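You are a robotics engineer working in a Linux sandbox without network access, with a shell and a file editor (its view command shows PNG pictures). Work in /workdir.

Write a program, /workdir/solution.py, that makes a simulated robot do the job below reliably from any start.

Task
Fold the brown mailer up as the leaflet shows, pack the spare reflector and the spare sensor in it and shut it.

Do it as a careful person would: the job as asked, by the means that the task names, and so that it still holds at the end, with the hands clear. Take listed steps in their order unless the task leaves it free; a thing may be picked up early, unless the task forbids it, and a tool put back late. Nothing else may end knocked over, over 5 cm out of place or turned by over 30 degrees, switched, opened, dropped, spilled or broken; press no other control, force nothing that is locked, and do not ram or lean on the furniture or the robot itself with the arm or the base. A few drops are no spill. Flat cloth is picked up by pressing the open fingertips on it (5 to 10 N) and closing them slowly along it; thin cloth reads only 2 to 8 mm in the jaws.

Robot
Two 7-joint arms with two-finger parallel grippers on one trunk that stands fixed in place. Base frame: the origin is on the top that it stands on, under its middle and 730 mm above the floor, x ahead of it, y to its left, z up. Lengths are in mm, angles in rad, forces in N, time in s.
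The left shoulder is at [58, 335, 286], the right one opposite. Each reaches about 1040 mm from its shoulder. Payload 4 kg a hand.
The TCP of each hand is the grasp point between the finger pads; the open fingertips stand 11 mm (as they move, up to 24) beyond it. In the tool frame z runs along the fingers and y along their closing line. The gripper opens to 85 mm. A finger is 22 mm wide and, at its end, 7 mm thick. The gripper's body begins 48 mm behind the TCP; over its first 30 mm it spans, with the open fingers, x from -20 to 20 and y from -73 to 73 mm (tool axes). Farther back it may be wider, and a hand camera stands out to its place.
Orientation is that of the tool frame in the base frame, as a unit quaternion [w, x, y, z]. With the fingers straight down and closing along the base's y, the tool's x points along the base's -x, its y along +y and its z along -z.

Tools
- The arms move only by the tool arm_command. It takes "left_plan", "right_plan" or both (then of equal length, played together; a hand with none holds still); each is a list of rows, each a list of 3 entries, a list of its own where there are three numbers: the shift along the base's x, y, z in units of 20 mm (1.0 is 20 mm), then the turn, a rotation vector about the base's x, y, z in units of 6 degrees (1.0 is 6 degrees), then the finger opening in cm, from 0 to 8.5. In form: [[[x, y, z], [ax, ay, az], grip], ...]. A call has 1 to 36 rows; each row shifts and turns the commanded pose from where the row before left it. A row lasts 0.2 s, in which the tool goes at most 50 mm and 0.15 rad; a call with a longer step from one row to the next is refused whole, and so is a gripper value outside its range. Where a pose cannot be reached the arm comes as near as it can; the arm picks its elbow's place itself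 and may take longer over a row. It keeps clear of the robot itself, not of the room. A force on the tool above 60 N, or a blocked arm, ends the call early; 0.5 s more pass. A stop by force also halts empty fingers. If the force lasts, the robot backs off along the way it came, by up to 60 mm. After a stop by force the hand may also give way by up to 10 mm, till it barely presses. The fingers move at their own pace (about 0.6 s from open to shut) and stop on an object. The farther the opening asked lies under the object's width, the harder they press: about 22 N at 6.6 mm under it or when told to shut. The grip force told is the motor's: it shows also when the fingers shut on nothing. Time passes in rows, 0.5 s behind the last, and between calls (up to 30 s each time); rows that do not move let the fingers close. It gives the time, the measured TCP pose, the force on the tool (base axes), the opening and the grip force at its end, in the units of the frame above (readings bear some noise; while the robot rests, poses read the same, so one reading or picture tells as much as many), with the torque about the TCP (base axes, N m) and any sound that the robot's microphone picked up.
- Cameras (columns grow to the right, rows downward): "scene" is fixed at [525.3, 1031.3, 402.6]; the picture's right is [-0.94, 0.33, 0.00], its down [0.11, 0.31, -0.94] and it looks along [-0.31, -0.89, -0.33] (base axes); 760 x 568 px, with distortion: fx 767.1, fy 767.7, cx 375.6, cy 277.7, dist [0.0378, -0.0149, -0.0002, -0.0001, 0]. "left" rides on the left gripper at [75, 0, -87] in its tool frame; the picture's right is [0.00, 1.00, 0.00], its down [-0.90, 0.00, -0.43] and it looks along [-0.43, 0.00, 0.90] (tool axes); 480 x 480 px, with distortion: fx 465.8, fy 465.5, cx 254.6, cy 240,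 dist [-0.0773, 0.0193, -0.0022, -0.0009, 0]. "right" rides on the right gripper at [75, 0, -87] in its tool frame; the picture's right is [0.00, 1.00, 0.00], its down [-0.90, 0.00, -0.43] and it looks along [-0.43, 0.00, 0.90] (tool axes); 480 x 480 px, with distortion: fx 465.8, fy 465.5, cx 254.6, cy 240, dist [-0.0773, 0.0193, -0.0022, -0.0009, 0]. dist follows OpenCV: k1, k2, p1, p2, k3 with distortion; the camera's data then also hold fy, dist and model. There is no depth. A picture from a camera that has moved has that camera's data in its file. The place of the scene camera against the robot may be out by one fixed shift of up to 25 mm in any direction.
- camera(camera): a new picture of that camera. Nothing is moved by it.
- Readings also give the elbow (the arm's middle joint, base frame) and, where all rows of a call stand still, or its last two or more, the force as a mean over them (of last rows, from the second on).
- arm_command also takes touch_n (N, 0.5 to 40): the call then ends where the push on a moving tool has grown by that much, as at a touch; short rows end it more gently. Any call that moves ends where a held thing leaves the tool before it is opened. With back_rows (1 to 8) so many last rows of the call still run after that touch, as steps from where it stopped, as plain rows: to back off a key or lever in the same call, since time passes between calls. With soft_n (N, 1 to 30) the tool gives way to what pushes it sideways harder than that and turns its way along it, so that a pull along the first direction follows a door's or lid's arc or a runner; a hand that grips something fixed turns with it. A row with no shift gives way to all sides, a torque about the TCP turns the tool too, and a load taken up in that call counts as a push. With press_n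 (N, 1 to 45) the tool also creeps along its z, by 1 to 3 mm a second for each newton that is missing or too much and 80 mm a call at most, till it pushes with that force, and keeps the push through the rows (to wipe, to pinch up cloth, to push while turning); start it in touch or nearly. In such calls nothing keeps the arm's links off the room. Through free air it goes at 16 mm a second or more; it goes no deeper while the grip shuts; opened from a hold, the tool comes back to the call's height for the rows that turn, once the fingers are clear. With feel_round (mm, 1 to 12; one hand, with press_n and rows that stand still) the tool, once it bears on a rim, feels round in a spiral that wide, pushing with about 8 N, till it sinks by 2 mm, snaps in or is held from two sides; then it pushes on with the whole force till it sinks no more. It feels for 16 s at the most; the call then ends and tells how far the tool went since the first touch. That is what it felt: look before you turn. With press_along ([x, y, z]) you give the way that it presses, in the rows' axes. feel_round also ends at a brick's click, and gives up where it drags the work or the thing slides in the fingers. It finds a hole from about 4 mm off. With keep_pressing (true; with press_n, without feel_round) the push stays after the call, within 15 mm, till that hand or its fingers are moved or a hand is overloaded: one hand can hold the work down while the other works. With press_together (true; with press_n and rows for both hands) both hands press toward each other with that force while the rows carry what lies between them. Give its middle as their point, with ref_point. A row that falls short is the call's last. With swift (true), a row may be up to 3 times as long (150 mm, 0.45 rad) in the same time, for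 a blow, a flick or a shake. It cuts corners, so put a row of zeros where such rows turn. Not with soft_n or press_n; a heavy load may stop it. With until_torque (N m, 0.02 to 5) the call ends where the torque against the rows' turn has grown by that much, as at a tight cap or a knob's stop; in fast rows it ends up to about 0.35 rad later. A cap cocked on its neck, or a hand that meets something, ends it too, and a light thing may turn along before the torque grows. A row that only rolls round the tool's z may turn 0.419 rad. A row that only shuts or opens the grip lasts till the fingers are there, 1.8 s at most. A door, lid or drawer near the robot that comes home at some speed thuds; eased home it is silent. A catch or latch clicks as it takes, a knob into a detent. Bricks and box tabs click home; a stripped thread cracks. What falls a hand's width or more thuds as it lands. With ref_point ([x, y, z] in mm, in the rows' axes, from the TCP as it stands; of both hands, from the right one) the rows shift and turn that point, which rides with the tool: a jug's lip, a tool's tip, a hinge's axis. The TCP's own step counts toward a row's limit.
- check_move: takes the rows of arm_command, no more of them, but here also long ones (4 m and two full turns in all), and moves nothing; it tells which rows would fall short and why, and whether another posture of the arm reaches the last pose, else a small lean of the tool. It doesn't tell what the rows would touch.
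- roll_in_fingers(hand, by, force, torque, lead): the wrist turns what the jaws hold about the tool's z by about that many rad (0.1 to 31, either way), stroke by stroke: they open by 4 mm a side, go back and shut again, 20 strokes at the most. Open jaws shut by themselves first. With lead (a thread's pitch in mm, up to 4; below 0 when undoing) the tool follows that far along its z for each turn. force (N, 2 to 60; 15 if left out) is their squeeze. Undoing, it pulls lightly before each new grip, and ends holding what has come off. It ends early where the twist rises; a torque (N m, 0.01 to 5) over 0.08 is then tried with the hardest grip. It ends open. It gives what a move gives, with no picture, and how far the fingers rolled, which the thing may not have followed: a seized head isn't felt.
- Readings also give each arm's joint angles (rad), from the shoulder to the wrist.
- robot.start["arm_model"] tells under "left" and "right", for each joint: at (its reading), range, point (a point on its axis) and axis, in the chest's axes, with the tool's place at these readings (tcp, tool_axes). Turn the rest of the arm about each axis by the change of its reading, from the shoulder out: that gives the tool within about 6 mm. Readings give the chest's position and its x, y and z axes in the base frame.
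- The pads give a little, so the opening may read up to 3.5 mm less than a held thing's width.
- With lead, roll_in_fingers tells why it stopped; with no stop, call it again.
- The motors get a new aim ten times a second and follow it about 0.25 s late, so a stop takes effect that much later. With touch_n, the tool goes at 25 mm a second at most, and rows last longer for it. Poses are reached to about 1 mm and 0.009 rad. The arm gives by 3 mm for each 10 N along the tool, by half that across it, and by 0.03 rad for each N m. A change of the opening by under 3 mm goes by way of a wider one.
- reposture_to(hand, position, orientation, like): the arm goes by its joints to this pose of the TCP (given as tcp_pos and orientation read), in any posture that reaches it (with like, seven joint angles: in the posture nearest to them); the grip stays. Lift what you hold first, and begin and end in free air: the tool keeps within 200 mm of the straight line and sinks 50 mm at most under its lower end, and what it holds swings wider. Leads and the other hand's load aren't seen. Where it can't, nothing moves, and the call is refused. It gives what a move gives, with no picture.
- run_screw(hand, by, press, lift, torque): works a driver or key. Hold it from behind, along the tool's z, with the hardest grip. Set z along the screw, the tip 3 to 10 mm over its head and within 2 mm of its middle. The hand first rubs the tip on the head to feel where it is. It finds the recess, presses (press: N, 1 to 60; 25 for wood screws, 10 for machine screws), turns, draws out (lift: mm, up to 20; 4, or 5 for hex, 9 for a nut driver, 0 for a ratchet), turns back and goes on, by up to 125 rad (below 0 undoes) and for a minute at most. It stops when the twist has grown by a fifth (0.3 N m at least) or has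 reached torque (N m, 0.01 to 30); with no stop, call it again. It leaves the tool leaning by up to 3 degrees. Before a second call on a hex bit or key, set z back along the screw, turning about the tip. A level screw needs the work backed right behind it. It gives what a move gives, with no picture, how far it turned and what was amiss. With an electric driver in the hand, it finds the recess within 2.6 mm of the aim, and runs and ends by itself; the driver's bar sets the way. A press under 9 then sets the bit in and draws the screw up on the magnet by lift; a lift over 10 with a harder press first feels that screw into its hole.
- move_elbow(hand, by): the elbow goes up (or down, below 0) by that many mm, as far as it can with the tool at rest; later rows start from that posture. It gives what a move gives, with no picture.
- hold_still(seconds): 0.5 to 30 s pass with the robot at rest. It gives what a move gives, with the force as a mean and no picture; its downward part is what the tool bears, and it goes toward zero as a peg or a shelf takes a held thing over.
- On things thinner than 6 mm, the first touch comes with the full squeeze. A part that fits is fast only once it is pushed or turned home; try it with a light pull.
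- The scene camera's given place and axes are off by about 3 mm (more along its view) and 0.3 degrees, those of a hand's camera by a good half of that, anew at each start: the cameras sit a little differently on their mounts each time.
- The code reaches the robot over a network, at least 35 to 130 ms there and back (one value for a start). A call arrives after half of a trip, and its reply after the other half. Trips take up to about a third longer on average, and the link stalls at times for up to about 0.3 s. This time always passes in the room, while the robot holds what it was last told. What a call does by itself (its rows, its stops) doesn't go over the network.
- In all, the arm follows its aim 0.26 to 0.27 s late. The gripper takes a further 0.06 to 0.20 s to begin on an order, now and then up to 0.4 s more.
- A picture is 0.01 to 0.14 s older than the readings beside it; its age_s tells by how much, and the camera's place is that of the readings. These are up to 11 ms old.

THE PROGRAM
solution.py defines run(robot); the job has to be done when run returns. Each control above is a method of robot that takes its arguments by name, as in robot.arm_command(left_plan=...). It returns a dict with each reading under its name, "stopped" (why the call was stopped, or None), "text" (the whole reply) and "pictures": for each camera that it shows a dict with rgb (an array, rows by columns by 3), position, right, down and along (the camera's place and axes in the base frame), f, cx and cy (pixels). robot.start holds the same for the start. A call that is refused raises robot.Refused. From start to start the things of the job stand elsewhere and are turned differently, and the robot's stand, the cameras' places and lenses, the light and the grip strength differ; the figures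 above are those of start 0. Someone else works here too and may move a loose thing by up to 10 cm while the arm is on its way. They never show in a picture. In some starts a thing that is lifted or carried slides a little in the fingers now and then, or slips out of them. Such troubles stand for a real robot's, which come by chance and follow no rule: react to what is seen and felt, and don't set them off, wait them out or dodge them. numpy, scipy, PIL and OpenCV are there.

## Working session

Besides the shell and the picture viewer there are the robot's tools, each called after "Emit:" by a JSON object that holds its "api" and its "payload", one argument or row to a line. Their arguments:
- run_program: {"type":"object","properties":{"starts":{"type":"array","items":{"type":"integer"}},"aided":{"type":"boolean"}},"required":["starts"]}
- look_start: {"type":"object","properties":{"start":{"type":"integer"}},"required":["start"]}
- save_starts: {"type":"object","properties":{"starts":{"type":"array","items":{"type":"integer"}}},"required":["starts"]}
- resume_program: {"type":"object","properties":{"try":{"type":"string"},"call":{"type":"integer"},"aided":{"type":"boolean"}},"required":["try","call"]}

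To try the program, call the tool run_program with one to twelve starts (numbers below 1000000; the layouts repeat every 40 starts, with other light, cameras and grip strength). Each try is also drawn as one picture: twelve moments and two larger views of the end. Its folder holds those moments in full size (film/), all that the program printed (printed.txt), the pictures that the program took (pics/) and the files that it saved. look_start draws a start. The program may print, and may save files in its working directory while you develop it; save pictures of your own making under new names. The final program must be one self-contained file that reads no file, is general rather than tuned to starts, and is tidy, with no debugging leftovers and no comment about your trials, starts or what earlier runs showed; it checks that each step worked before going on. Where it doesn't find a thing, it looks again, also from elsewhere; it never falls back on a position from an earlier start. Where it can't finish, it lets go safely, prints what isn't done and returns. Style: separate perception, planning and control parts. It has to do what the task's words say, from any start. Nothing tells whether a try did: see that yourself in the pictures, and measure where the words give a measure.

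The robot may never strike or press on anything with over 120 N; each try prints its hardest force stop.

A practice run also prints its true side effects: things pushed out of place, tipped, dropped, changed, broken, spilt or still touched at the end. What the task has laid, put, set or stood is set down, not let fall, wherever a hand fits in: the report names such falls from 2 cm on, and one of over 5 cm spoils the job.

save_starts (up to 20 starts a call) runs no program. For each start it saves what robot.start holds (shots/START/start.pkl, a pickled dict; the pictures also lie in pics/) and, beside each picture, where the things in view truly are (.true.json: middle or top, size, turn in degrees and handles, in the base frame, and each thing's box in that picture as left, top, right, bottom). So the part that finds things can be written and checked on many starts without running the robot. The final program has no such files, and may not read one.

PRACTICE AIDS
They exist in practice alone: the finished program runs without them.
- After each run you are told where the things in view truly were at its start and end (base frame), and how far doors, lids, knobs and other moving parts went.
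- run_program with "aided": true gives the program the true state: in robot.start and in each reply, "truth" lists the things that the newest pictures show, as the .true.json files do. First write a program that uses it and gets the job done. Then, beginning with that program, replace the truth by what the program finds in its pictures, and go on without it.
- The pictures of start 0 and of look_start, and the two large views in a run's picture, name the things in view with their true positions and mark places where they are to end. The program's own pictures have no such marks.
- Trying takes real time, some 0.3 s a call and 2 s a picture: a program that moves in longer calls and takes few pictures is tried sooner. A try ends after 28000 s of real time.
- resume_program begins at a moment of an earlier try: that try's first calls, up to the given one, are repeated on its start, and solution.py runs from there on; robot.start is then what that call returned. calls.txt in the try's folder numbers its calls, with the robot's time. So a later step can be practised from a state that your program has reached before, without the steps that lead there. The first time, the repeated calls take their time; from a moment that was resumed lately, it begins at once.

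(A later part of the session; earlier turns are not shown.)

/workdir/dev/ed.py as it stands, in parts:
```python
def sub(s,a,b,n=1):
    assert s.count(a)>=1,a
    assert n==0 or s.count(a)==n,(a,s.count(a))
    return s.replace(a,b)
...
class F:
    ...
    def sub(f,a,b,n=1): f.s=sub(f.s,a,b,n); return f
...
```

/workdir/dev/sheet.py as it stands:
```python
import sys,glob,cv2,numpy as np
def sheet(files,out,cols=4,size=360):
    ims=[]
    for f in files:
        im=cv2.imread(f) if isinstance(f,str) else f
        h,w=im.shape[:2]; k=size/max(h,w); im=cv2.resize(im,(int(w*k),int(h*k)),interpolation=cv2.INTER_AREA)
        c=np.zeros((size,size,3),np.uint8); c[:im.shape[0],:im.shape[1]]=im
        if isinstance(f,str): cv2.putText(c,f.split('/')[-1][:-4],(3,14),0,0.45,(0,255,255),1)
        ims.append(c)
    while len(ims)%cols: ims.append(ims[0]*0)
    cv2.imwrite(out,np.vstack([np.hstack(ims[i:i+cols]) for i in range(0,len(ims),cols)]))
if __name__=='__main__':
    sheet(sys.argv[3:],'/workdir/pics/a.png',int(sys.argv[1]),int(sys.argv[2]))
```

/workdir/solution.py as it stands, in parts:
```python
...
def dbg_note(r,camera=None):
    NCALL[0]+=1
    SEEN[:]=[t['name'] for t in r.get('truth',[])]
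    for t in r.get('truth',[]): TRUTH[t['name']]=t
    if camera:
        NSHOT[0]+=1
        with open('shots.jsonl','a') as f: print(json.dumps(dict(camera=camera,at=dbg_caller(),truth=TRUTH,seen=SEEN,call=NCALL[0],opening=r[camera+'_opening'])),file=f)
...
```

```bash
cd /workdir && cat src/dbg.py && cat mk.py && cat src/c_plan.py
```

```text
import sys, pickle, json, time
np.set_printoptions(precision=1, suppress=True, linewidth=200)
LOG=open('log.txt','w'); TRUTH={}; SEEN=[]; DBG_FIT=[]; NCALL=[-1]; NSHOT=[0]; CHEAT=False; RESUME=None; STOP=None
TN={'front':'front wall','back':'back wall','lid':'lid','tuck':'tuck flap'}; SHORT={'front':'F','back':'B','lid':'Lid','tuck':'T'}
for _s,_n in((1,'right'),(-1,'left')):
    for _a,_b,_c in(('front ear','front ear','fe'),('back ear','back ear','be'),('outer','outer wall','O'),('top','wall top','T'),('inner','inner wall','I'),('wing','lid wing','W')): TN[_a,_s]=_n+' '+_b; SHORT[_a,_s]=_n[0]+_c
def dbg(*a): print(*a,file=LOG,flush=True)
def dbg_caller():
    f=sys._getframe(1)
    while f.f_code.co_name in('move','follow','both','travel','go','feel','picture','view','glance','look','dbg_move','dbg_note','dbg_seen','dbg_track','dbg_item','<dictcomp>','<listcomp>','<lambda>'): f=f.f_back
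    return f"{f.f_code.co_name}:{f.f_lineno}"
def dbg_note(r,camera=None):
    NCALL[0]+=1
    SEEN[:]=[t['name'] for t in r.get('truth',[])]
    for t in r.get('truth',[]): TRUTH[t['name']]=t
    if camera:
        NSHOT[0]+=1
        with open('shots.jsonl','a') as f: print(json.dumps(dict(camera=camera,at=dbg_caller(),truth=TRUTH,seen=SEEN,call=NCALL[0],opening=r[camera+'_opening'])),file=f)
def dbg_true():
    t=TRUTH['brown mailer']; v=dict(x=t['centre'][0],y=t['centre'][1],yaw=t['yaw'])
    v.update({k:TRUTH['brown mailer '+n]['now'] for k,n in TN.items() if 'brown mailer '+n in TRUTH}); return v
LAST={}
def dbg_state():
    if 'brown mailer' not in TRUTH: return ''
    t=TRUTH['brown mailer']; v=dbg_true(); o=''
    for k in v:
        if abs(v[k]-LAST.get(k,0))>1.5: o+=f" {SHORT.get(k,k)}={v[k]:.0f}"; LAST[k]=v[k]
    return o+(f" tilt{t['tilt']}" if t['tilt'] else '')
def dbg_move(s,filled):
    f=lambda v:','.join(f'{x:.0f}' for x in v); o=f"#{NCALL[0]} {dbg_caller()}"
    for h in filled:
        p,R=s.pose(h); j=s.reply[h+'_joint angles'][6]; e=p-filled[h][-1][0]; F=s.force(h)
        o+=f" {h[0]} {f(p)}"+(f" e{f(e)}" if abs(e).max()>2.5 else '')+(f" F{f(F)}" if abs(F).max()>2 else '')+f" g{s.opening(h):.0f}"+(f" j7={j}" if abs(j)>2.95 else '')+(f" EL{f(s.reply[h+'_elbow'])}" if abs(s.reply[h+'_elbow'][1])>385 else '')
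    dbg(o.replace('-0,','0,').replace('-0 ','0 '),'|'+dbg_state(),s.reply['stopped'] or '',*[l[:200] for l in s.reply['text'].split('\n') if 'reach' in l or 'heard' in l])
def dbg_track(mailer,doubts,shift,n,eyes):
    with open('tracks.pkl','ab') as f: pickle.dump(dict(values=mailer.values,doubts=doubts,shift=shift,shots=list(range(NSHOT[0]-n,NSHOT[0])),mounts=eyes.mounts,gains=eyes.gains,at=dbg_caller()),f)
def dbg_seen(m,mis,doubts):
    o=f"SEEN#{NCALL[0]} {dbg_caller()} mis={mis:.3f} {m['x']:.1f},{m['y']:.1f},{m['yaw']:.1f} "+' '.join(f"{SHORT[k]}={m[k]:.0f}" for k in doubts or ())
    if 'brown mailer' in TRUTH:
        v=dbg_true(); bad={k:v[k] for k in v if abs(wrap(v[k]-m[k]))>(1.6 if k in WORK_PLACE else 6)}
        if bad: o+=' OFF '+' '.join(f"{SHORT.get(k,k)}:{m[k]:.0f}/{v[k]:.0f}" for k in bad)
        if CHEAT: m=m.changed({k:x for k,x in bad.items() if abs(wrap(x-m[k]))>(2.5 if k in WORK_PLACE else 8)})
    dbg(o); return m
def dbg_item(it,*scores):
    o=f"ITEM#{NCALL[0]} {dbg_caller()} {it.name} {it.centre[:2]} {it.yaw:.0f} {[round(float(x),2) for x in scores]}"
    t=TRUTH.get('spare '+it.name)
    if t: o+=f" err {it.centre[:2]-vec(*t['centre'][:2])+(6.5*heading(t['yaw'])[:2] if it.name=='sensor' else 0)} {wrap(2*(it.yaw-t['yaw']))/2:.0f} z{t['centre'][2]} t{t['tilt']}"
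    dbg(o)
def dbg_step(job,i,what):
    if RESUME:
        S=pickle.loads(RESUME)
        if i==0:
            job.mailer=Mailer(S['mailer']); job.items={n:Item(n,*x) for n,x in S['items'].items()}; job.bench=np.unpackbits(S['bench'],count=BENCH.points[...,0].size).reshape(BENCH.points.shape[:2])>0
            job.eyes.mounts,job.eyes.gains=S['eyes']; job.arms.aim,job.arms.grip=S['arms']; job.work=Mailer(S['work']); NCALL[0]=S['call']
        if i<S['step']: return True
    if STOP and i>=STOP: return True
    dbg(f"STEP {i} {what} call={NCALL[0]} clock={job.arms.reply.get('clock',0):.0f}")
    if job.mailer: pickle.dump(dict(step=i,call=NCALL[0],mailer=job.mailer.values,work=job.work.values,items={n:(t.centre,t.yaw) for n,t in job.items.items()},bench=np.packbits(job.bench),eyes=(job.eyes.mounts,job.eyes.gains),arms=(job.arms.aim,job.arms.grip)),open(f'step{i}.pkl','wb'))
"""mk.py [final] [cheat] [stop=N] [resume=RUN:STEP]"""
import sys,re,pickle
A=sys.argv[1:]; final='final' in A
parts=['a_head','a_model']+([] if final else ['dbg'])+['b_see','b_items','c_plan','c_control','e_job']
s=''.join(open(f'/workdir/src/{p}.py').read() for p in parts)
if final: s=''.join(l for l in s.splitlines(True) if '#DBG' not in l)
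if 'cheat' in A: s=s.replace('CHEAT=False','CHEAT=True')
for a in A:
    if a.startswith('stop='): s=s.replace('STOP=None','STOP='+a[5:])
    if a.startswith('resume='):
        r,i=a[7:].split(':'); b=open(f'/workdir/runs/{r}/step{i}.pkl','rb').read(); print('try',r,'call',pickle.loads(b)['call'])
        s=s.replace('RESUME=None','RESUME='+repr(b))
for a in A:
    if a.startswith('exp='): s+='\n'+open('/workdir/dev/'+a[4:]+'.py').read()
open('/workdir/solution.py','w').write(s)

# ------------------------------------------------------------------------------------------
# Planning
# ------------------------------------------------------------------------------------------

WORK_PLACE = {"x": 280.0, "y": 0.0, "yaw": 90.0}
SLIDE = 100


def free_route(hand, start, goal, height=0, wound=0.0):
    """Waypoints up, over at that height or above, and down to goal. They turn the way that the last joint,
    wound as far as given, allows, and keep the wrist within the arm's reach."""
    (p0, r0, _), (p1, r1, opening) = start, goal
    height = max(p0[2], p1[2], height)
    (az0, lean0), (az1, lean1) = tool_angles(r0), tool_angles(r1)
    out0, out1 = (bearing(wrist_from_shoulder(hand, p, r)) for p, r in ((p0, r0), (p1, r1)))
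    twist = wrap(az1 - out1) - (wound + wrap(az0 - out0 - wound)) + out1 - out0
    path = []
    for k in np.linspace(0, 1, int(max(abs(twist) / 33, np.linalg.norm((p1 - p0)[:2]) / 130)) + 2):
        point, rotation = vec(*(p0 + k * (p1 - p0))[:2], height), turn(lean0 + k * (lean1 - lean0)) @ tool(az0 + k * twist)
        wrist = wrist_from_shoulder(hand, point, rotation)
        lack = np.sqrt(max(NEAREST ** 2 - wrist[2] ** 2, 0)) - np.linalg.norm(wrist[:2])
        point += (0 < k < 1) * max(lack, 0) * heading(bearing(wrist)) - max(np.linalg.norm(wrist) - FARTHEST, 0) * unit(wrist)
        path.append((point, rotation, opening if k else start[2]))
    return path + [goal]


def upright_posture(hand, waypoint):
    """Rough joint angles (rad) for a waypoint, with the elbow up."""
    out = bearing(wrist_from_shoulder(hand, *waypoint[:2]))
    twist = wrap(tool_angles(waypoint[1])[0] - out)
    return np.radians([-SIDE[hand] * out, 15, 0, 100, 0, 65, -SIDE[hand] * twist]).tolist()


def within_reach(hand, waypoint):
    wrist = wrist_from_shoulder(hand, *waypoint[:2])
    twist = wrap(tool_angles(waypoint[1])[0] - bearing(wrist))
    return NEAREST - 1 <= np.linalg.norm(wrist) <= FARTHEST and abs(twist) <= 150 and abs(bearing(wrist)) < 125


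def hand_balls(waypoint):
    """Balls (x, y, z, radius) that cover the fingers, the gripper, its camera and the wrist."""
    position, rotation, opening = waypoint
    balls = [(0, k * y, z, radius) for k in (1, -1) for y, z, radius in
             ((opening / 2 + 4, 8, 11), (opening / 2 + 8, -16, 13), (opening / 2 + 18, -42, 15), (58, -75, 15))]
    balls += [(0, 0, -z, 44) for z in range(110, 340, 45)]
    balls += [(82, 0, -97, 22), (58, 28, -152, 28), (58, -28, -152, 28), (-40, 0, -100, 20)]
    balls = np.array(balls, float)
    balls[:, :3] = balls[:, :3] @ rotation.T + position
    return balls


def gap(balls, others):
    distances = np.linalg.norm(balls[:, None, :3] - others[:, :3], axis=2)
    return (distances - balls[:, None, 3] - others[:, 3]).min()


def robot_balls():
    """Balls that cover the two arms' columns and the mast between them."""
    balls = [(x, y, z, 48 if z < 220 else 68) for x, y, _ in SHOULDER.values() for z in range(10, 320, 30)]
    balls += [(0, 0, 20, 52), (25, 0, 70, 40)] + [(-0.125 * z, 0, z, 32) for z in range(70, 700, 35)]
    return np.array(balls, float)


def obstacle_balls(mailer, items=()):
    """Balls on the robot's fixed parts, on what stands up of the mailer, and on these items."""
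    points = [outline.mean(0) + k * (point - outline.mean(0)) for outline in mailer.outlines().values()
              for a, b in zip(outline, np.roll(outline, -1, 0))
              for point in np.linspace(a, b, int(np.linalg.norm(b - a) // 25) + 2) for k in (1, 0.6, 0.2)]
    balls = [(*point, 3) for point in points if point[2] > 8]
    balls += [(*(item.centre + 10 * UP + k * item.length * heading(item.yaw)), item.width / 2)
              for item in items for k in (-0.3, 0, 0.3)]
    return np.vstack([robot_balls(), *balls])


class Crease:
    """A point on a crease whose panel lies along flat and folds toward rise; paths for shut fingers on it."""

    def __init__(self, point, flat, rise=UP):
        self.point, self.flat, self.rise = point, flat, rise

    def along(self, angle):
        return self.flat * cos(angle) + self.rise * sin(angle)

    def at(self, angle, radius):
        return self.point + radius * self.along(angle)

    def push(self, rotation, angle, radius):
        """The fingertips on the panel's outer face."""
        inward = self.along(angle + 90)
        return tips_against(self.at(angle, radius) - inward * CARD / 2, inward, rotation)

    def sweep(self, rotation, angles, radius):
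        return [self.push(rotation, angle, radius) for angle in angles]

    def beside(self, rotation, distance, height):
        """The fingertips that far from the crease and that high above the bench."""
        return tips_on(vec(*(self.point + distance * self.flat)[:2], height), rotation)

    def prop(self, rotation, angle, length, bite=0, under=20):
        """The fingers' side against the free edge of the rising panel."""
        return self.beside(rotation, length * cos(angle) + CARD / 2 * sin(angle) + 13 - bite,
                           max(1.5, CARD / 2 + length * sin(angle) - under))


def front_crease(mailer, u):
    return Crease(mailer.point(u, -66.5, CARD / 2), -mailer.v)


def front_pinch(mailer, u, azimuth):
    """The way in to the raised front wall, ending with the wall pinched."""
    crease, rotation = front_crease(mailer, u), mailer.tool(azimuth, 20)
    path = [tips_at(crease.at(angle, 38), rotation, opening) for angle, opening in ((48, 60), (58, 40), (66, 20), (70, 0))]
    return [drawn_back(path[0], 35)] + path


def carried(waypoint, mailer, goal):
    """The waypoint of a hand that holds the mailer, once the mailer has come to goal."""
    rotation = goal.frame @ mailer.frame.T
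    return goal.origin + rotation @ (waypoint[0] - mailer.origin), rotation @ waypoint[1], waypoint[2]


def plan_handles(mailer, goal):
    """Ways to raise the front wall and carry the blank to goal by it, the best first. Each gives the lifting
    hand's side, its place along the wall, its azimuth and its lean, and the place and frame of the pinning hand."""
    fixed, options = robot_balls(), []
    for side, u, azimuth, lean in product((1, -1), (40, -40, 70, -70), (-90, 90), (0, 10, 20)):
        crease, rotation = front_crease(mailer, side * u), mailer.tool(side * azimuth, lean)
        pinch = front_pinch(mailer, side * u, side * azimuth)[-1]
        poses = [crease.prop(rotation, 0, 75), crease.prop(rotation, 80, 63), pinch]
        if not all(within_reach(HAND[side], pose) for pose in poses + [carried(pinch, mailer, goal)]):
            continue
        lifter = np.vstack([hand_balls(pose) for pose in poses])
        if gap(lifter, fixed) < 12:
            continue
        for pin_u, pin_v, pin_azimuth, pin_lean in product((-40, -10, -80), (35, 15), (180, -78, 0), (0, 12)):
            place, frame = (side * (u + pin_u), pin_v, CARD), (side * pin_azimuth, pin_lean)
            pin = tips_on(mailer.point(*place), mailer.tool(*frame), OPEN)
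            if abs(place[0]) > 110 or not within_reach(HAND[-side], pin):
                continue
            room = min(gap(hand_balls(pin), fixed), gap(hand_balls(pin), lifter))
            if room > 10:
                cost = (lean + pin_lean + abs(u - 40) / 8 + abs(pin_u + 40) / 10 + (azimuth > 0) * 5
                        + (pin_azimuth != 180) * 6 + max(0, 30 - room) - side)
                options.append((cost, side, side * u, side * azimuth, lean, place, frame))
    return [option[1:] for option in sorted(options, key=lambda option: option[0])]


def between(mailer, goal, share):
    values = {name: mailer[name] + share * (goal[name] - mailer[name]) for name in ("x", "y")}
    return mailer.changed({**values, "yaw": mailer["yaw"] + share * wrap(goal["yaw"] - mailer["yaw"])})


def work_area(stations):
    """How far each cell lies from all that the flat blank sweeps on its way through the stations and from
    where the fingers work round it at the last."""
    flat = [Mailer({name: station[name] for name in WORK_PLACE}) for station in stations]
    flat.append(flat[-1].changed({"x": flat[-1]["x"] + SLIDE}))
    swept = [outline for a, b in zip(flat, flat[1:]) for share in np.linspace(0, 1, 12)
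             for outline in between(a, b, share).outlines().values()]
    swept.append([flat[-2].point(u, v, 0) for u, v in ((268, -20), (268, 45), (195, 120), (-195, 120), (-268, 45), (-268, -20))])
    return cv2.distanceTransform(1 - BENCH.fill(swept), cv2.DIST_L2, 5) * BENCH.cell


def room_for(item, distances):
    """The least of the distances under the item."""
    under = BENCH.fill([item.outline()]) > 0
    return distances[under].min() if under.any() else 0.0


class Grasp:
    """A hand's hold on an item: across its width, the wrist leaning along its length toward the camera.
    The hand may come skewed, offset along the item, or aside, so that the closing fingers slide the item."""

    def __init__(self, hand, item, half_turn, lean, skew=0, offset=0, aside=0):
        self.hand, self.item, self.half_turn, self.lean = hand, item, half_turn, lean
        self.skew, self.offset, self.aside = skew, offset, aside

    def pose(self, centre, azimuth, opening):
        """The waypoint for the item standing at centre with its length along azimuth."""
        rotation = turn(UP, azimuth) @ tool(0, self.lean)
        point = centre + self.offset * heading(azimuth) + 3 * UP + 6 * rotation[:, 2] * (1, 1, 0)
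        return with_grip(tips_on(point, rotation, self.item.width), opening)

    def pick(self):
        azimuth = self.item.yaw + self.half_turn
        opening = min(OPEN, self.item.width + 26 + 2 * abs(self.aside))
        return self.pose(self.item.centre + self.aside * heading(azimuth + 90), azimuth + self.skew, opening)

    def hover(self):
        return drawn_back(self.pick(), 70)

    def put(self, centre, azimuth):
        return self.pose(centre, azimuth, self.item.width - 8)


def plan_grasps(item, obstacles, bench, leans):
    """Holds on the item that the hands can take, the best first."""
    options, spare = [], (OPEN - item.width) / 2 - 5
    for hand, half_turn, lean, skew, offset, aside in product(HANDS, (0, 180), leans, (0, 12, -12, 22, -22), (0, 15),
                                                              (0, spare, -spare)):
        grasp = Grasp(hand, item, half_turn, lean, skew, offset, aside)
        pick = grasp.pick()
        if abs(aside) + abs(skew) > spare + 12 or not all(within_reach(hand, pose) for pose in (pick, grasp.hover(), shifted(pick, 35 * UP))):
            continue
        balls = hand_balls(pick)
        room = gap(balls, obstacles)
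        if room > 5:
            columns, rows = np.clip(BENCH.cells(balls).astype(int), 0, np.array(bench.shape[::-1]) - 1).T
            awkward = abs(lean) * (2 if lean < 0 else 1) + 2.5 * abs(skew) + offset + 1.5 * abs(aside)
            across = max(0, -SIDE[hand] * item.centre[1])
            options.append((awkward + across / 4 + 2 * (~bench[rows, columns]).sum() + 2 * max(0, 25 - room), grasp))
    return [grasp for _, grasp in sorted(options, key=lambda option: option[0])]


def plan_spots(item, free, work, side):
    """Places on that side of the work place where the item can wait, its length pointing ahead; the best first."""
    wanted = vec(265, work["y"] + side * 320, 0)
    spots = [Item(item.name, (x, work["y"] + side * y), 0) for x in range(190, 420, 15) for y in range(230, 560, 15)]
    spots = [spot for spot in spots if room_for(spot, free) > 18]
    return sorted(spots, key=lambda spot: np.linalg.norm(spot.centre - wanted))


def way_to_spot(grasp, spot, height=35):
    """The way of the lifted item from where it lies to above the spot."""
    start = shifted(with_grip(grasp.pick(), grasp.item.width - 8), height * UP)
    return free_route(grasp.hand, start, shifted(grasp.put(spot.centre, spot.yaw), height * UP))[:-1]


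def slot_in(mailer, item, side):
    return mailer.point(side * (60 - 0.55 * item.width), 5, CARD)


def way_to_slot(grasp, mailer, side):
    """The way of the lifted item: low to the mailer's side, then over the side wall to above its slot."""
    azimuth, near = mailer["yaw"] - 90, np.sign((grasp.item.centre - mailer.origin) @ mailer.u)
    gate = Item(grasp.item.name, mailer.point(near * 215, -12, 0), azimuth)
    low, slot = way_to_spot(grasp, gate), grasp.put(slot_in(mailer, grasp.item, side), azimuth)
    over = shifted(slot, 84 * UP)
    high = (vec(*low[-1][0][:2], over[0][2]), *over[1:])
    return low + [high, shifted(over, -8 * mailer.v), over]


def way_is_free(hand, way, obstacles):
    return all(within_reach(hand, pose) and gap(hand_balls(pose), obstacles) > 5 for pose in way)
```

```bash
cd /workdir && cat dev/ed.py && python3 - <<'E'
import sys; sys.path.insert(0,'dev')
from ed import F
with F('dbg') as f:
    f.sub("def dbg_note(r,camera=None):\n    NCALL[0]+=1\n","LASTR={}\ndef dbg_note(r,camera=None):\n    NCALL[0]+=1; LASTR.update({k:v for k,v in r.items() if k.endswith('_opening')})\n")
    f.sub("opening=r[camera+'_opening']","opening=LASTR[camera+'_opening']")
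E
python3 mk.py cheat stop=3; grep -n "STOP=" solution.py | head -2; cat src/a_head.py src/a_model.py
```

```text
def sub(s,a,b,n=1):
    assert s.count(a)>=1,a
    assert n==0 or s.count(a)==n,(a,s.count(a))
    return s.replace(a,b)
def cut(s,a,b,new):
    i=s.index(a); j=s.index(b,i); return s[:i]+new+s[j:]
class F:
    def __init__(f,n): f.p=f'/workdir/src/{n}.py'; f.s=open(f.p).read()
    def sub(f,a,b,n=1): f.s=sub(f.s,a,b,n); return f
    def cut(f,a,b,new): f.s=cut(f.s,a,b,new); return f
    def __enter__(f): return f
    def __exit__(f,t,*a):
        if t is None: open(f.p,'w').write(f.s)
227:LOG=open('log.txt','w'); TRUTH={}; SEEN=[]; DBG_FIT=[]; NCALL=[-1]; NSHOT=[0]; CHEAT=True; RESUME=None; STOP=3
"""Fold the flat brown mailer, pack the reflector and the sensor in it and shut it.

Parts: geometry (hand and mailer models), perception, control, planning, and the job's steps.
Lengths are in mm and angles in degrees. The mailer's own frame has u along its front wall,
v from the front wall toward the lid and z up; side +1 is the side of +u.
"""
from itertools import islice, product

import cv2
import numpy as np
from scipy.spatial.transform import Rotation

# ------------------------------------------------------------------------------------------
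# Geometry
# ------------------------------------------------------------------------------------------

X, Y, UP = np.eye(3)
HANDS = ("left", "right")
HAND = {1: "left", -1: "right"}
SIDE = {"left": 1, "right": -1}
SHOULDER = {"left": np.array([60., 330., 286.]), "right": np.array([60., -330., 286.])}
WRIST_BACK = 309.5
NEAREST, FARTHEST = 264, 715
OPEN = 85


def vec(*values):
    return np.array(values, float)


def unit(a):
    return a / np.linalg.norm(a)


def sin(angle):
    return np.sin(np.radians(angle))


def cos(angle):
    return np.cos(np.radians(angle))


def wrap(angle):
    return (angle + 180) % 360 - 180


def bearing(a):
    return np.degrees(np.arctan2(a[1], a[0]))


def heading(angle):
    return vec(cos(angle), sin(angle), 0)


def turn(axis, angle=1.0):
    """The rotation by |axis| * angle degrees about axis."""
    return cv2.Rodrigues(np.radians(angle) * np.asarray(axis, float))[0]


def turn_vector(rotation):
    return np.degrees(Rotation.from_matrix(rotation).as_rotvec())


def tool_frame(z, x):
    z = unit(z)
    x = unit(x - z * (x @ z))
    return np.column_stack([x, np.cross(z, x), z])


def tool(azimuth, forward=0.0, left=0.0):
    """Fingers down, the camera's side toward azimuth, the wrist leaning toward +x and +y."""
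    return turn(vec(-left, forward, 0)) @ tool_frame(-UP, heading(azimuth))


def tool_angles(rotation):
    """The azimuth and the lean (a turn vector) of a tool frame."""
    axis = np.cross(-UP, rotation[:, 2])
    size = np.linalg.norm(axis)
    lean = axis * np.degrees(np.arctan2(size, -rotation[2, 2])) / max(size, 1e-9)
    return bearing(turn(-lean) @ rotation[:, 0]), lean


def wrist_from_shoulder(hand, position, rotation):
    return position - WRIST_BACK * rotation[:, 2] - SHOULDER[hand]


def tip_length(opening):
    """How far the fingertips stand beyond the TCP."""
    return np.sqrt(57.5 ** 2 - (opening / 2 - 5.5) ** 2) - 33


def tip_corners(opening, fingers=(1, -1)):
    """Corners of the fingertips in tool axes, from the point midway between the tips."""
    profile = ((10.5, 0.5, 0), (10.5, 6.5, 0), (11, 0, -1), (11, 7, -1), (8, 13, -6.5))
    return np.array([(k * x, f * (opening / 2 + y), z) for f in fingers for k in (1, -1) for x, y, z in profile])


def finger_parts(opening):
    """Convex bodies, in tool axes, that cover the two fingers and their links."""
    half, tip = opening / 2, tip_length(opening)
    pad = ((11, half, tip), (11, half + 8, tip), (8, half + 14, tip - 6), (11, half, tip - 40), (13, half + 21, tip - 40))
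    links = ((18, half - 2, tip - 40), (16, half + 24, tip - 38), (16, half + 40, tip - 52), (20, 8, -55), (20, 70, -55))
    return [np.array([(k * x, finger * y, z) for k in (1, -1) for x, y, z in part])
            for finger in (1, -1) for part in (pad, links)]


def tips_at(point, rotation, opening):
    """The waypoint that has the point midway between the fingertips."""
    return point - rotation[:, 2] * tip_length(opening), rotation, opening


def tips_against(point, direction, rotation, opening=0):
    """The waypoint at which the fingertips, coming along direction, just touch the plane through point."""
    lead = (tip_corners(opening) @ rotation.T @ direction).max()
    return tips_at(point - lead * direction, rotation, opening)


def tips_on(point, rotation, opening=0):
    return tips_against(point, -UP, rotation, opening)


def with_grip(waypoint, opening):
    return waypoint[0], waypoint[1], opening


def shifted(waypoint, shift):
    return waypoint[0] + shift, waypoint[1], waypoint[2]


def drawn_back(waypoint, distance):
    return shifted(waypoint, -distance * waypoint[1][:, 2])


def mirrored(half):
    return half + [(-u, v) for u, v in half[::-1]]


def blank_panels():
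    """For each panel: its parent, a point and the axis of its crease, and its outline on the flat blank."""
    panels = {
        "base": (None, (0, 0), (1, 0), mirrored([(108, -66.5), (108, 66.5)])),
        "front": ("base", (0, -66.5), (-1, 0), mirrored([(105.5, -129.5), (105.5, -66.5)])),
        "back": ("base", (0, 66.5), (1, 0), mirrored([(105.5, 66.5), (105.5, 129.5)])),
        "lid": ("back", (0, 129.5), (1, 0), mirrored([(97.5, 129.5), (97.5, 259.5)])),
        "tuck": ("lid", (0, 259.5), (1, 0), mirrored([(92.5, 259.5), (92.5, 298), (87, 310), (75, 315.5)])),
    }
    ear = [(104.5, 69.5), (163, 69.5), (167, 73.5), (167, 111.5), (142, 125), (104.5, 127.5)]
    wing = [(96.5, 131), (104, 132.5), (116, 138.5), (126, 148.5), (138, 165.5), (151, 186), (151, 233), (96.5, 252.5)]
    for side in (1, -1):
        for name, parent, crease, outline in (
                ("back ear", "back", 104.5, ear),
                ("front ear", "front", 104.5, [(u, -v) for u, v in ear[::-1]]),
                ("outer", "base", 108, [(108, -66.5), (114, -68), (171, -68), (171, 68), (114, 68), (108, 66.5)]),
                ("top", ("outer", side), 171, [(171, -64), (178, -64), (178, 64), (171, 64)]),
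                ("inner", ("top", side), 178, [(178, -64), (239, -61), (239, 61), (178, 64)]),
                ("wing", "lid", 96.5, wing)):
            panels[name, side] = parent, (side * crease, 0), (0, -side), [(side * u, v) for u, v in outline][::side]
    return {name: (parent, vec(*point, CARD / 2), vec(*axis, 0), np.array([(u, v, CARD / 2) for u, v in outline]))
            for name, (parent, point, axis, outline) in panels.items()}


CARD = 3.0
PANELS = blank_panels()


class Mailer:
    """Where the mailer's base lies ("x", "y", "yaw"), and by how much each panel is folded."""

    def __init__(self, values):
        self.values = {**dict.fromkeys(list(PANELS)[1:], 0.0), **values}
        self.origin = vec(self["x"], self["y"], 0)
        self.frame = turn(UP, self["yaw"])
        self.u, self.v = self.frame[:, 0], self.frame[:, 1]

    def __getitem__(self, name):
        return self.values[name]

    def changed(self, values):
        return Mailer({**self.values, **values})

    def point(self, u, v, z):
        return self.origin + self.frame @ vec(u, v, z)

    def tool(self, azimuth, forward=0.0, left=0.0):
        """A tool frame as tool() gives it, with the front wall's side taken for +x."""
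        return turn(UP, self["yaw"] - 90) @ tool(azimuth, forward, left)

    def placements(self):
        """For each panel, the rotation and shift that take it from the flat blank to its place."""
        placed = {"base": (self.frame, self.origin)}
        for name, (parent, point, axis, _) in list(PANELS.items())[1:]:
            rotation, shift = placed[parent]
            fold = turn(axis, self[name])
            placed[name] = rotation @ fold, shift + rotation @ (point - fold @ point)
        return placed

    def outlines(self):
        return {name: PANELS[name][3] @ rotation.T + shift for name, (rotation, shift) in self.placements().items()}

    def slabs(self):
        """For each panel, the corners of its lower face and then those of its upper face."""
        return {name: np.vstack([PANELS[name][3] + k * CARD / 2 * UP for k in (-1, 1)]) @ rotation.T + shift
                for name, (rotation, shift) in self.placements().items()}

    def inside(self):
        """The corners of the space that the packed items take."""
        return np.array([self.point(*corner) for corner in product((-85, 85), (-45, 55), (0, 25))])


class Item:
    """A spare part: a block of that size whose middle stands over centre, its length along yaw."""

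    SIZES = {"reflector": (80, 51, 17), "sensor": (68, 41, 21)}

    def __init__(self, name, centre, yaw):
        self.name, self.centre, self.yaw = name, vec(centre[0], centre[1], 0), yaw
        self.length, self.width, self.height = self.SIZES[name]

    def outline(self, margin=0.0, height=0.0):
        along = heading(self.yaw) * (self.length / 2 + margin)
        across = heading(self.yaw + 90) * (self.width / 2 + margin)
        return self.centre + height * UP + np.array([along + across, across - along, -along - across, along - across])
```

Emit:
{"api": "run_program", "payload": {
  "starts": [23],
  "aided": true
}}

```text
start 23: the program ran to its end; ended at 209 s after 127 calls; force stops 0; side effects: none; picture: runs/044_start23/film.png
truly, at the start (base frame, mm): brown mailer middle [198.0, 89.0, 2.0], turned 58.0 degrees; spare reflector middle [164.0, 402.0, 9.0], turned 45.0 degrees; brown mailer inside top [195.0, 91.0, 3.0], turned 58.0 degrees; spare sensor middle [44.0, -241.0, 11.0], turned 2.0 degrees; brown mailer front wall middle [281.0, 37.0, 2.0], turned to 0.0 degrees (shut 90.0, open 0.0); brown mailer right front ear middle [352.0, 152.0, 2.0], turned to -0.0 degrees (shut 90.0, open 0.0); brown mailer right outer wall middle [273.0, 207.0, 2.0], turned to 0.0 degrees (shut 90.0, open 0.0); brown mailer right inner wall middle [309.0, 266.0, 2.0], turned to 0.0 degrees (shut 90.0, open 0.0); brown mailer right wall top middle [291.0, 237.0, 2.0], turned to 0.0 degrees (shut 90.0, open 0.0); brown mailer left front ear middle [209.0, -77.0, 2.0], turned to -0.0 degrees (shut 90.0, open 0.0); brown mailer left outer wall middle [124.0, -30.0, 2.0], turned to 0.0 degrees (shut 90.0, open 0.0); brown mailer right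 back ear middle [188.0, 254.0, 2.0], turned to 0.0 degrees (shut 90.0, open 0.0); brown mailer back wall middle [115.0, 141.0, 2.0], turned to -0.0 degrees (shut 90.0, open 0.0); brown mailer left wall top middle [106.0, -60.0, 2.0], turned to 0.0 degrees (shut 90.0, open 0.0); brown mailer left inner wall middle [87.0, -89.0, 2.0], turned to 0.0 degrees (shut 90.0, open 0.0)
truly, at the end (base frame, mm): brown mailer middle [198.0, 89.0, 2.0], turned 58.0 degrees; spare reflector middle [164.0, 402.0, 9.0], turned 45.0 degrees; brown mailer inside top [195.0, 91.0, 3.0], turned 58.0 degrees; spare sensor middle [44.0, -241.0, 11.0], turned 2.0 degrees; brown mailer right inner wall middle [309.0, 266.0, 2.0], turned to 0.0 degrees (shut 90.0, open 0.0); brown mailer right wall top middle [291.0, 237.0, 2.0], turned to 0.0 degrees (shut 90.0, open 0.0); brown mailer right outer wall middle [273.0, 207.0, 2.0], turned to 0.0 degrees (shut 90.0, open 0.0); brown mailer right front ear middle [352.0, 152.0, 2.0], turned to -0.0 degrees (shut 90.0, open 0.0); brown mailer right back ear middle [188.0, 254.0, 2.0], turned to 0.0 degrees (shut 90.0, open 0.0); brown mailer left front ear middle [209.0, -77.0, 2.0], turned to -0.0 degrees (shut 90.0, open 0.0); brown mailer right lid wing middle [96.0, 295.0, 2.0], turned to 0.0 degrees (shut 90.0, open 0.0); brown mailer front wall middle [281.0, 37.0, 2.0], turned to 0.0 degrees (shut 90.0, open 0.0); brown mailer left wall top middle [106.0, -60.0, 2.0], turned to 0.0 degrees (shut 90.0, open 0.0); brown mailer left inner wall middle [87.0, -89.0, 2.0], turned to 0.0 degrees (shut 90.0, open 0.0); brown mailer left outer wall middle [124.0, -30.0, 2.0], turned to 0.0 degrees (shut 90.0, open 0.0); brown mailer back wall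 middle [115.0, 141.0, 2.0], turned to -0.0 degrees (shut 90.0, open 0.0)
truly, parts that move: brown mailer front wall turns from 90 (shut) to 0 (open) degrees: 0 at the start, 0 to 0 on the way, 0 at the end; brown mailer right front ear turns from 90 (shut) to 0 (open) degrees: -0 at the start, -0 to -0 on the way, -0 at the end; brown mailer right outer wall turns from 90 (shut) to 0 (open) degrees: 0 at the start, 0 to 0 on the way, 0 at the end; brown mailer right inner wall turns from 90 (shut) to 0 (open) degrees: 0 at the start, 0 to 0 on the way, 0 at the end; brown mailer right wall top turns from 90 (shut) to 0 (open) degrees: 0 at the start, 0 to 0 on the way, 0 at the end; brown mailer left front ear turns from 90 (shut) to 0 (open) degrees: -0 at the start, -0 to -0 on the way, -0 at the end; brown mailer left outer wall turns from 90 (shut) to 0 (open) degrees: 0 at the start, 0 to 0 on the way, 0 at the end; brown mailer right back ear turns from 90 (shut) to 0 (open) degrees: 0 at the start, 0 to 0 on the way, 0 at the end
clear away: the sensor is not where it was seen
clear away: the sensor is not where it was seen
clear away: the sensor is not where it was seen
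Not done: making room, and all that comes after it.
```

```bash
cd /workdir && head -40 runs/044_start23/log.txt | cut -c1-220; ls runs/044_start23/pics | head -30; cat src/b_items.py
```

```text
STEP 0 finding the mailer and the spare parts call=0 clock=0
#2 views_from:1144 l 298,240,400 g85 EL31,401,699 r 299,-240,400 g85 | x=198 y=89 yaw=58 
#5 views_from:1144 l 379,150,400 g85 r 380,-150,400 g85 | 
#8 views_from:1144 l 298,240,400 g85 EL24,396,698 r 300,-240,400 g85 | 
SEEN#10 survey:1156 mis=0.001 198.5,87.9,58.0 
{'left': array([ 0.2, -0.6,  0.3,  0.2,  0.1,  0. ]), 'right': array([ 0.3,  0.3,  1. , -0. ,  0. ,  0. ])} {'left': array([1., 1., 1.]), 'right': array([0.9, 1. , 1.1])}
ITEM#10 find:1179 reflector [164.2 398. ] 45 [0.83] err [ 0.2 -4. ] 0 z9.0 t0
#11 stand_by:1185 l 348,319,300 g85 | 
#12 views_from:1144 r 309,-192,330 g85 | 
#14 views_from:1144 r 309,-192,330 g85 | 
ITEM#15 find:1179 sensor [  38.2 -241.6] 2 [0.41] err [ 0.7 -0.4] 0 z11.0 t0
STEP 1 making room call=15 clock=33
STEP 2 making room call=15 clock=33
check right right hand would fall short: row 5, 6, 7, 8 (row 5: the arm would meet the robot's body; short by 13.0 mm and 0.0 rad; another posture of the arm reaches the last pose)
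  no: right 0 42 22 15 0 [  62.  -231.    26.8]
#17 stand_by:1185 r 350,-320,300 g85 | 
check left left hand would fall short: row 9, 10, 11, 12, 13, 14, 15, 16 (row 9: the arm would meet the robot's body; short by 7.0 mm and 0.0 rad; another posture of the arm reaches the last pose)
  no: left 180 24 0 15 0 [  16.5 -242.4   27.8]
check right every row is in reach
grasp sensor right 0 48 12 15 17.0 [ 292.3 -320.    60.9]
#20 approach:1228 r 114,-207,73 g85 | 
ITEM#21 approach:1232 sensor [  36.2 -241.7] 2 [0.67, 0.0] err [-1.3 -0.4] 0 z11.0 t0
#22 approach:1234 r 180,-190,132 g85 | 
#24 views_from:1144 r 310,-192,330 g85 | 
#26 views_from:1144 r 310,-192,330 g85 | 
ITEM#27 find:1179 sensor [  39.  -241.4] 2 [0.42] err [ 1.5 -0.2] 0 z11.0 t0
check right right hand would fall short: row 5, 6, 7, 8 (row 5: the arm would meet the robot's body; short by 12.0 mm and 0.0 rad; another posture of the arm reaches the last pose)
  no: right 0 42 22 15 0 [  62.8 -230.8   26.8]
check right every row is in reach
grasp sensor right 0 48 12 15 17.0 [ 292.3 -320.    60.9]
#30 approach:1228 r 115,-206,72 g85 | 
ITEM#31 approach:1232 sensor [  37.1 -242.5] 1 [0.58, 0.0] err [-0.4 -1.2] -1 z11.0 t0
#32 approach:1234 r 180,-189,132 g85 | 
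#34 views_from:1144 r 310,-191,330 g85 | 
#36 views_from:1144 r 310,-192,330 g85 | 
ITEM#37 find:1179 sensor [  38.4 -241.4] 2 [0.42] err [ 0.9 -0.2] 0 z11.0 t0
check right right hand would fall short: row 5, 6, 7, 8 (row 5: the arm would meet the robot's body; short by 12.0 mm and 0.0 rad; another posture of the arm reaches the last pose)
  no: right 0 42 22 15 0 [  62.2 -230.8   26.8]
check right every row is in reach
grasp sensor right 0 48 12 15 17.0 [ 292.3 -320.    60.9]
000_left.json
000_left.png
000_right.json
000_right.png
000_scene.json
000_scene.png
004_left.json
004_left.png
005_right.json
005_right.png
008_left.json
008_left.png
009_right.json
009_right.png
011_left.json
011_left.png
012_right.json
012_right.png
016_right.json
016_right.png
019_right.json
019_right.png
026_right.json
026_right.png
028_right.json
028_right.png
031_right.json
031_right.png
033_right.json
033_right.png

def item_colour(view, name):
    """The pixels that have this item's colour."""
    if name == "reflector":
        return (view.warmth > 0.2) & (view.greenness < -0.12)
    bench = np.median(view.warmth[view.blue]) if view.blue.any() else -0.2
    return (view.warmth < bench - 0.25) & (view.rgb[..., 2] > 30) & (view.greenness < 0.12)


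def fit_outline(view, item, reach, yaws):
    """The item's pose, within reach mm and at one of yaws, whose top has the sharpest four edges in the view."""
    half, best = int(reach + item.length / 2) + 3, (-1, None)
    a, b = np.meshgrid(np.arange(-half, half + 1), np.arange(-half, half + 1))
    span = np.arange(half - reach, half + reach + 1)
    for yaw in yaws:
        along, across = heading(yaw), heading(yaw + 90)
        points = item.centre + item.height * UP + a[..., None] * along + b[..., None] * across
        patch = np.log(view.sample(view.rgb, view.project(points)) + 20)
        ends = cv2.blur(cv2.Sobel(patch, -1, 1, 0, scale=0.25), (1, item.width - 8))
        sides = cv2.blur(cv2.Sobel(patch, -1, 0, 1, scale=0.25), (item.length - 8, 1))
        ends, sides = (np.tanh(np.linalg.norm(edges, axis=2) / 0.5) for edges in (ends, sides))
        score = np.prod([ends[np.ix_(span, span + k * (item.length // 2))]
                         * sides[np.ix_(span + k * (item.width // 2), span)] for k in (1, -1)], 0) ** 0.25
        row, column = np.unravel_index(score.argmax(), score.shape)
        if score[row, column] > best[0]:
            centre = item.centre + (column - reach) * along + (row - reach) * across
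            best = score[row, column], Item(item.name, centre, yaw)
    return best


def judge_item(view, item):
    """The share of the item's top that has its colour, and of the ground round it that is bench or card."""
    top = view.fill([item.outline(-3, item.height)]) > 0
    inner, outer = (view.fill([item.outline(margin, z) for z in (0, item.height)]) > 0 for margin in (5, 20))
    colour, ring = item_colour(view, item.name), outer & ~inner
    ground = (view.blue | view.card) & ~colour
    return colour[top].sum() / max(top.sum(), 1), ground[ring].sum() / max(ring.sum(), 1)


def search_item(views, name, bench):
    """The item, if one of the views shows it on the bench or in the mailer, and how surely."""
    near_bench = cv2.dilate(bench.astype(np.uint8), np.ones((17, 17))) > 0
    best = None, 0.27
    for view in views:
        colour = near_bench & (view.on_plane(item_colour(view, name), BENCH, Item.SIZES[name][2]) > 0.3)
        colour = cv2.morphologyEx(colour.astype(np.uint8), cv2.MORPH_CLOSE, np.ones((3, 3)))
        _, _, stats, middles = cv2.connectedComponentsWithStats(colour)
        for area, middle in zip(stats[1:, cv2.CC_STAT_AREA] * BENCH.cell ** 2, middles[1:]):
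            guess = Item(name, BENCH.corner + BENCH.cell * middle, 0)
            if not 500 < area < 9000 or judge_item(view, guess)[1] < 0.35:
                continue
            _, item = fit_outline(view, guess, 26, range(0, 180, 5))
            sharpness, item = fit_outline(view, item, 3, item.yaw + np.arange(-4, 5))
            coloured, clear = judge_item(view, item)
            score = sharpness * min(1, 0.3 + 2 * coloured) * clear * unit(view.position - item.centre)[2] ** 0.5
            DBG_FIT.append((name, views.index(view), item.centre[:2], item.yaw, *np.round([sharpness, coloured, clear, score], 2)))  #DBG
            if score > best[1]:
                best = item, score
    return best


class Eyes:
    """The hand cameras, with what the blank has taught of their mounts and colour casts."""

    def __init__(self, arms):
        self.arms = arms
        self.mounts = {hand: np.zeros(6) for hand in HANDS}
        self.gains = {hand: np.ones(3) for hand in HANDS}

    def view(self, hand):
        return View(hand, self.arms.picture(hand), self.arms.opening(hand), self.mounts[hand], self.gains[hand])

    def calibrate(self, views, mailer):
        """Learns from views of the flat blank from several sides, and returns the blank's exact place."""
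        for hand in HANDS:
            own = [view for view in views if view.camera == hand]
            self.gains[hand] = self.gains[hand] * card_gain(own, mailer)
            for view in own:
                view.set_gain(self.gains[hand])
        spread = {"x": 10, "y": 10, "yaw": 3}
        mailer = refine_mailer(views, mailer, spread, (15, 8, 5))
        return refine_mailer(views, mailer, spread, (6, 4, 3, 2), self.mounts)
```

```bash
cd /workdir && python3 dev/sheet.py 3 480 runs/044_start23/pics/016_right.png runs/044_start23/pics/019_right.png runs/044_start23/pics/026_right.png runs/044_start23/pics/028_right.png runs/044_start23/pics/031_right.png runs/044_start23/pics/033_right.png; sed -n 1,120p src/b_see.py
```

```text
# ------------------------------------------------------------------------------------------
# Perception
# ------------------------------------------------------------------------------------------

CARD_TINT = vec(1.0, 0.82, 0.595)
CAMERA_PLACE = vec(75, 0, -87)
CAMERA_AXES = tool_frame(vec(-0.43, 0, 0.9), Y)
MOUNT_ERROR = vec(1.7, 1.7, 2.5, 0.18, 0.18, 0.18)
COARSE = 2
LOWEST_FOLD = {"front ear": -60, "lid": -21, "tuck": -15}


class View:
    """A hand camera's picture. mount corrects the camera's place and axes, gain its colour cast."""

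    def __init__(self, camera, picture, opening, mount=np.zeros(6), gain=np.ones(3)):
        self.camera, self.picture = camera, picture
        self.given = vec(*picture["position"]), np.column_stack([picture[k] for k in ("right", "down", "along")])
        self.set_mount(mount)
        fingers = [(part - CAMERA_PLACE) @ CAMERA_AXES @ self.axes.T + self.position for part in finger_parts(opening)]
        self.clear = cv2.dilate(self.fill(fingers), np.ones((9, 9))) == 0
        self.set_gain(gain)

    def set_mount(self, mount):
        position, axes = self.given
        self.position, self.axes = position + axes @ mount[:3], axes @ turn(mount[3:])

    def set_gain(self, gain):
        self.rgb = (np.asarray(self.picture["rgb"]) * gain).astype(np.float32)
        red, green, blue = np.moveaxis(np.log(cv2.GaussianBlur(self.rgb, (0, 0), 0.8) + 4), 2, 0)
        self.warmth, self.greenness = red - blue, green - (red + blue) / 2
        lit = self.clear & (self.rgb.max(2) > 30)
        self.card = lit & (self.warmth > 0.3) & (self.warmth < 0.85) & (abs(self.greenness - 0.07) < 0.13)
        self.blue = lit & (self.warmth < -0.03) & (abs(self.greenness) < 0.1)
        self.tan = np.where(self.clear, self.rgb[..., 0] - self.rgb[..., 2], np.nan)
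        known = cv2.morphologyEx((self.card | self.blue).astype(np.uint8), cv2.MORPH_CLOSE, np.ones((7, 7)))
        contrast = np.tanh(cv2.morphologyEx(red, cv2.MORPH_GRADIENT, np.ones((3, 3))) / 0.2) - 0.45
        self.area_evidence, self.line_evidence = (
            cv2.resize(image, None, fx=1 / COARSE, fy=1 / COARSE, interpolation=cv2.INTER_AREA)
            for image in (1.1 * self.card - 0.9 * self.blue - 0.1 * self.clear, contrast * known))

    def project(self, points):
        """Pixels of points; far outside the picture for those that the camera does not face."""
        local = (points - self.position) @ self.axes
        depth = np.maximum(local[..., 2], 1)
        x, y = local[..., 0] / depth, local[..., 1] / depth
        k1, k2, p1, p2, k3 = self.picture.get("dist", np.zeros(5))
        r2 = np.minimum(x * x + y * y, 1)
        radial = 1 + r2 * (k1 + r2 * (k2 + r2 * k3))
        near = r2 < 1
        column = x * radial + near * (2 * p1 * x * y + p2 * (r2 + 2 * x * x))
        row = y * radial + near * (2 * p2 * x * y + p1 * (r2 + 2 * y * y))
        focus = self.picture["f"], self.picture.get("fy", self.picture["f"])
        return np.stack([column, row], -1) * focus + (self.picture["cx"], self.picture["cy"])

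    def sample(self, image, pixels, outside=0.0):
        pixels = np.clip(pixels, -1e4, 1e4).astype(np.float32)
        return cv2.remap(image.astype(np.float32), pixels[..., 0], pixels[..., 1], cv2.INTER_LINEAR,
                         borderValue=(outside,) * 4)

    def on_plane(self, image, grid, height, outside=0.0):
        """The image as it lies on the level plane at that height."""
        return self.sample(image, self.project(grid.points + height * UP), outside)

    def fill(self, bodies, shrink=1):
        """The mask of these convex bodies, each given by its corners."""
        mask = np.zeros(np.array(np.shape(self.picture["rgb"])[:2]) // shrink, np.uint8)
        for corners in bodies:
            pixels = (np.clip(self.project(corners), -2e4, 2e4) + 0.5) / shrink - 0.5
            cv2.fillPoly(mask, [cv2.convexHull(np.round(pixels * 8).astype(np.int32))], 1, shift=3)
        return mask

    def rays(self, rows, columns):
        x, y = (columns - self.picture["cx"]) / self.picture["f"], (rows - self.picture["cy"]) / self.picture["f"]
        return np.column_stack([x, y, np.ones(len(x))]) @ self.axes.T


class Grid:
    """Square cells on the bench's plane; rows go along y and columns along x."""

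    def __init__(self, centre, half, cell):
        self.cell = cell
        self.corner = vec(*centre[:2]) - half
        xs, ys = (self.corner[k] + cell * np.arange(int(2 * half[k] / cell) + 1) for k in (0, 1))
        self.points = np.stack([*np.meshgrid(xs, ys), np.zeros((len(ys), len(xs)))], -1)

    def cells(self, points):
        return (np.asarray(points)[..., :2] - self.corner) / self.cell

    def fill(self, polygons):
        mask = np.zeros(self.points.shape[:2], np.uint8)
        for polygon in polygons:
            cv2.fillPoly(mask, [np.round(self.cells(polygon) * 8).astype(np.int32)], 1, shift=3)
        return mask


BENCH = Grid((250, 0), vec(500, 900), 5)


def search_blank(views):
    """The flat blank's rough place from anywhere on the bench, and the share of it that shows as card."""
    card = sum(view.on_plane(view.card, BENCH, CARD) for view in views)
    blue = sum(view.on_plane(view.blue, BENCH, CARD) for view in views)
    evidence = ((card - blue) / np.maximum(card + blue, 1) - 0.2 * (card + blue < 0.5)).astype(np.float32)
    window, best = Grid((0, 0), vec(350, 350), BENCH.cell), (-1, None)
    for yaw in range(-180, 180, 3):
        shape = window.fill(Mailer({"x": 0, "y": 0, "yaw": yaw}).outlines().values()).astype(np.float32)
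        score = cv2.filter2D(evidence, -1, shape / shape.sum(), borderType=cv2.BORDER_CONSTANT)
        row, column = np.unravel_index(score.argmax(), score.shape)
        if score[row, column] > best[0]:
            x, y, _ = BENCH.points[row, column]
            best = score[row, column], Mailer({"x": x, "y": y, "yaw": yaw})
    return best[1], best[0]


def blank_edges():
    """Points along the panels' edges: the panel's number, the point and the outward direction."""
    edges = []
    for number, (*_, outline) in enumerate(PANELS.values()):
```

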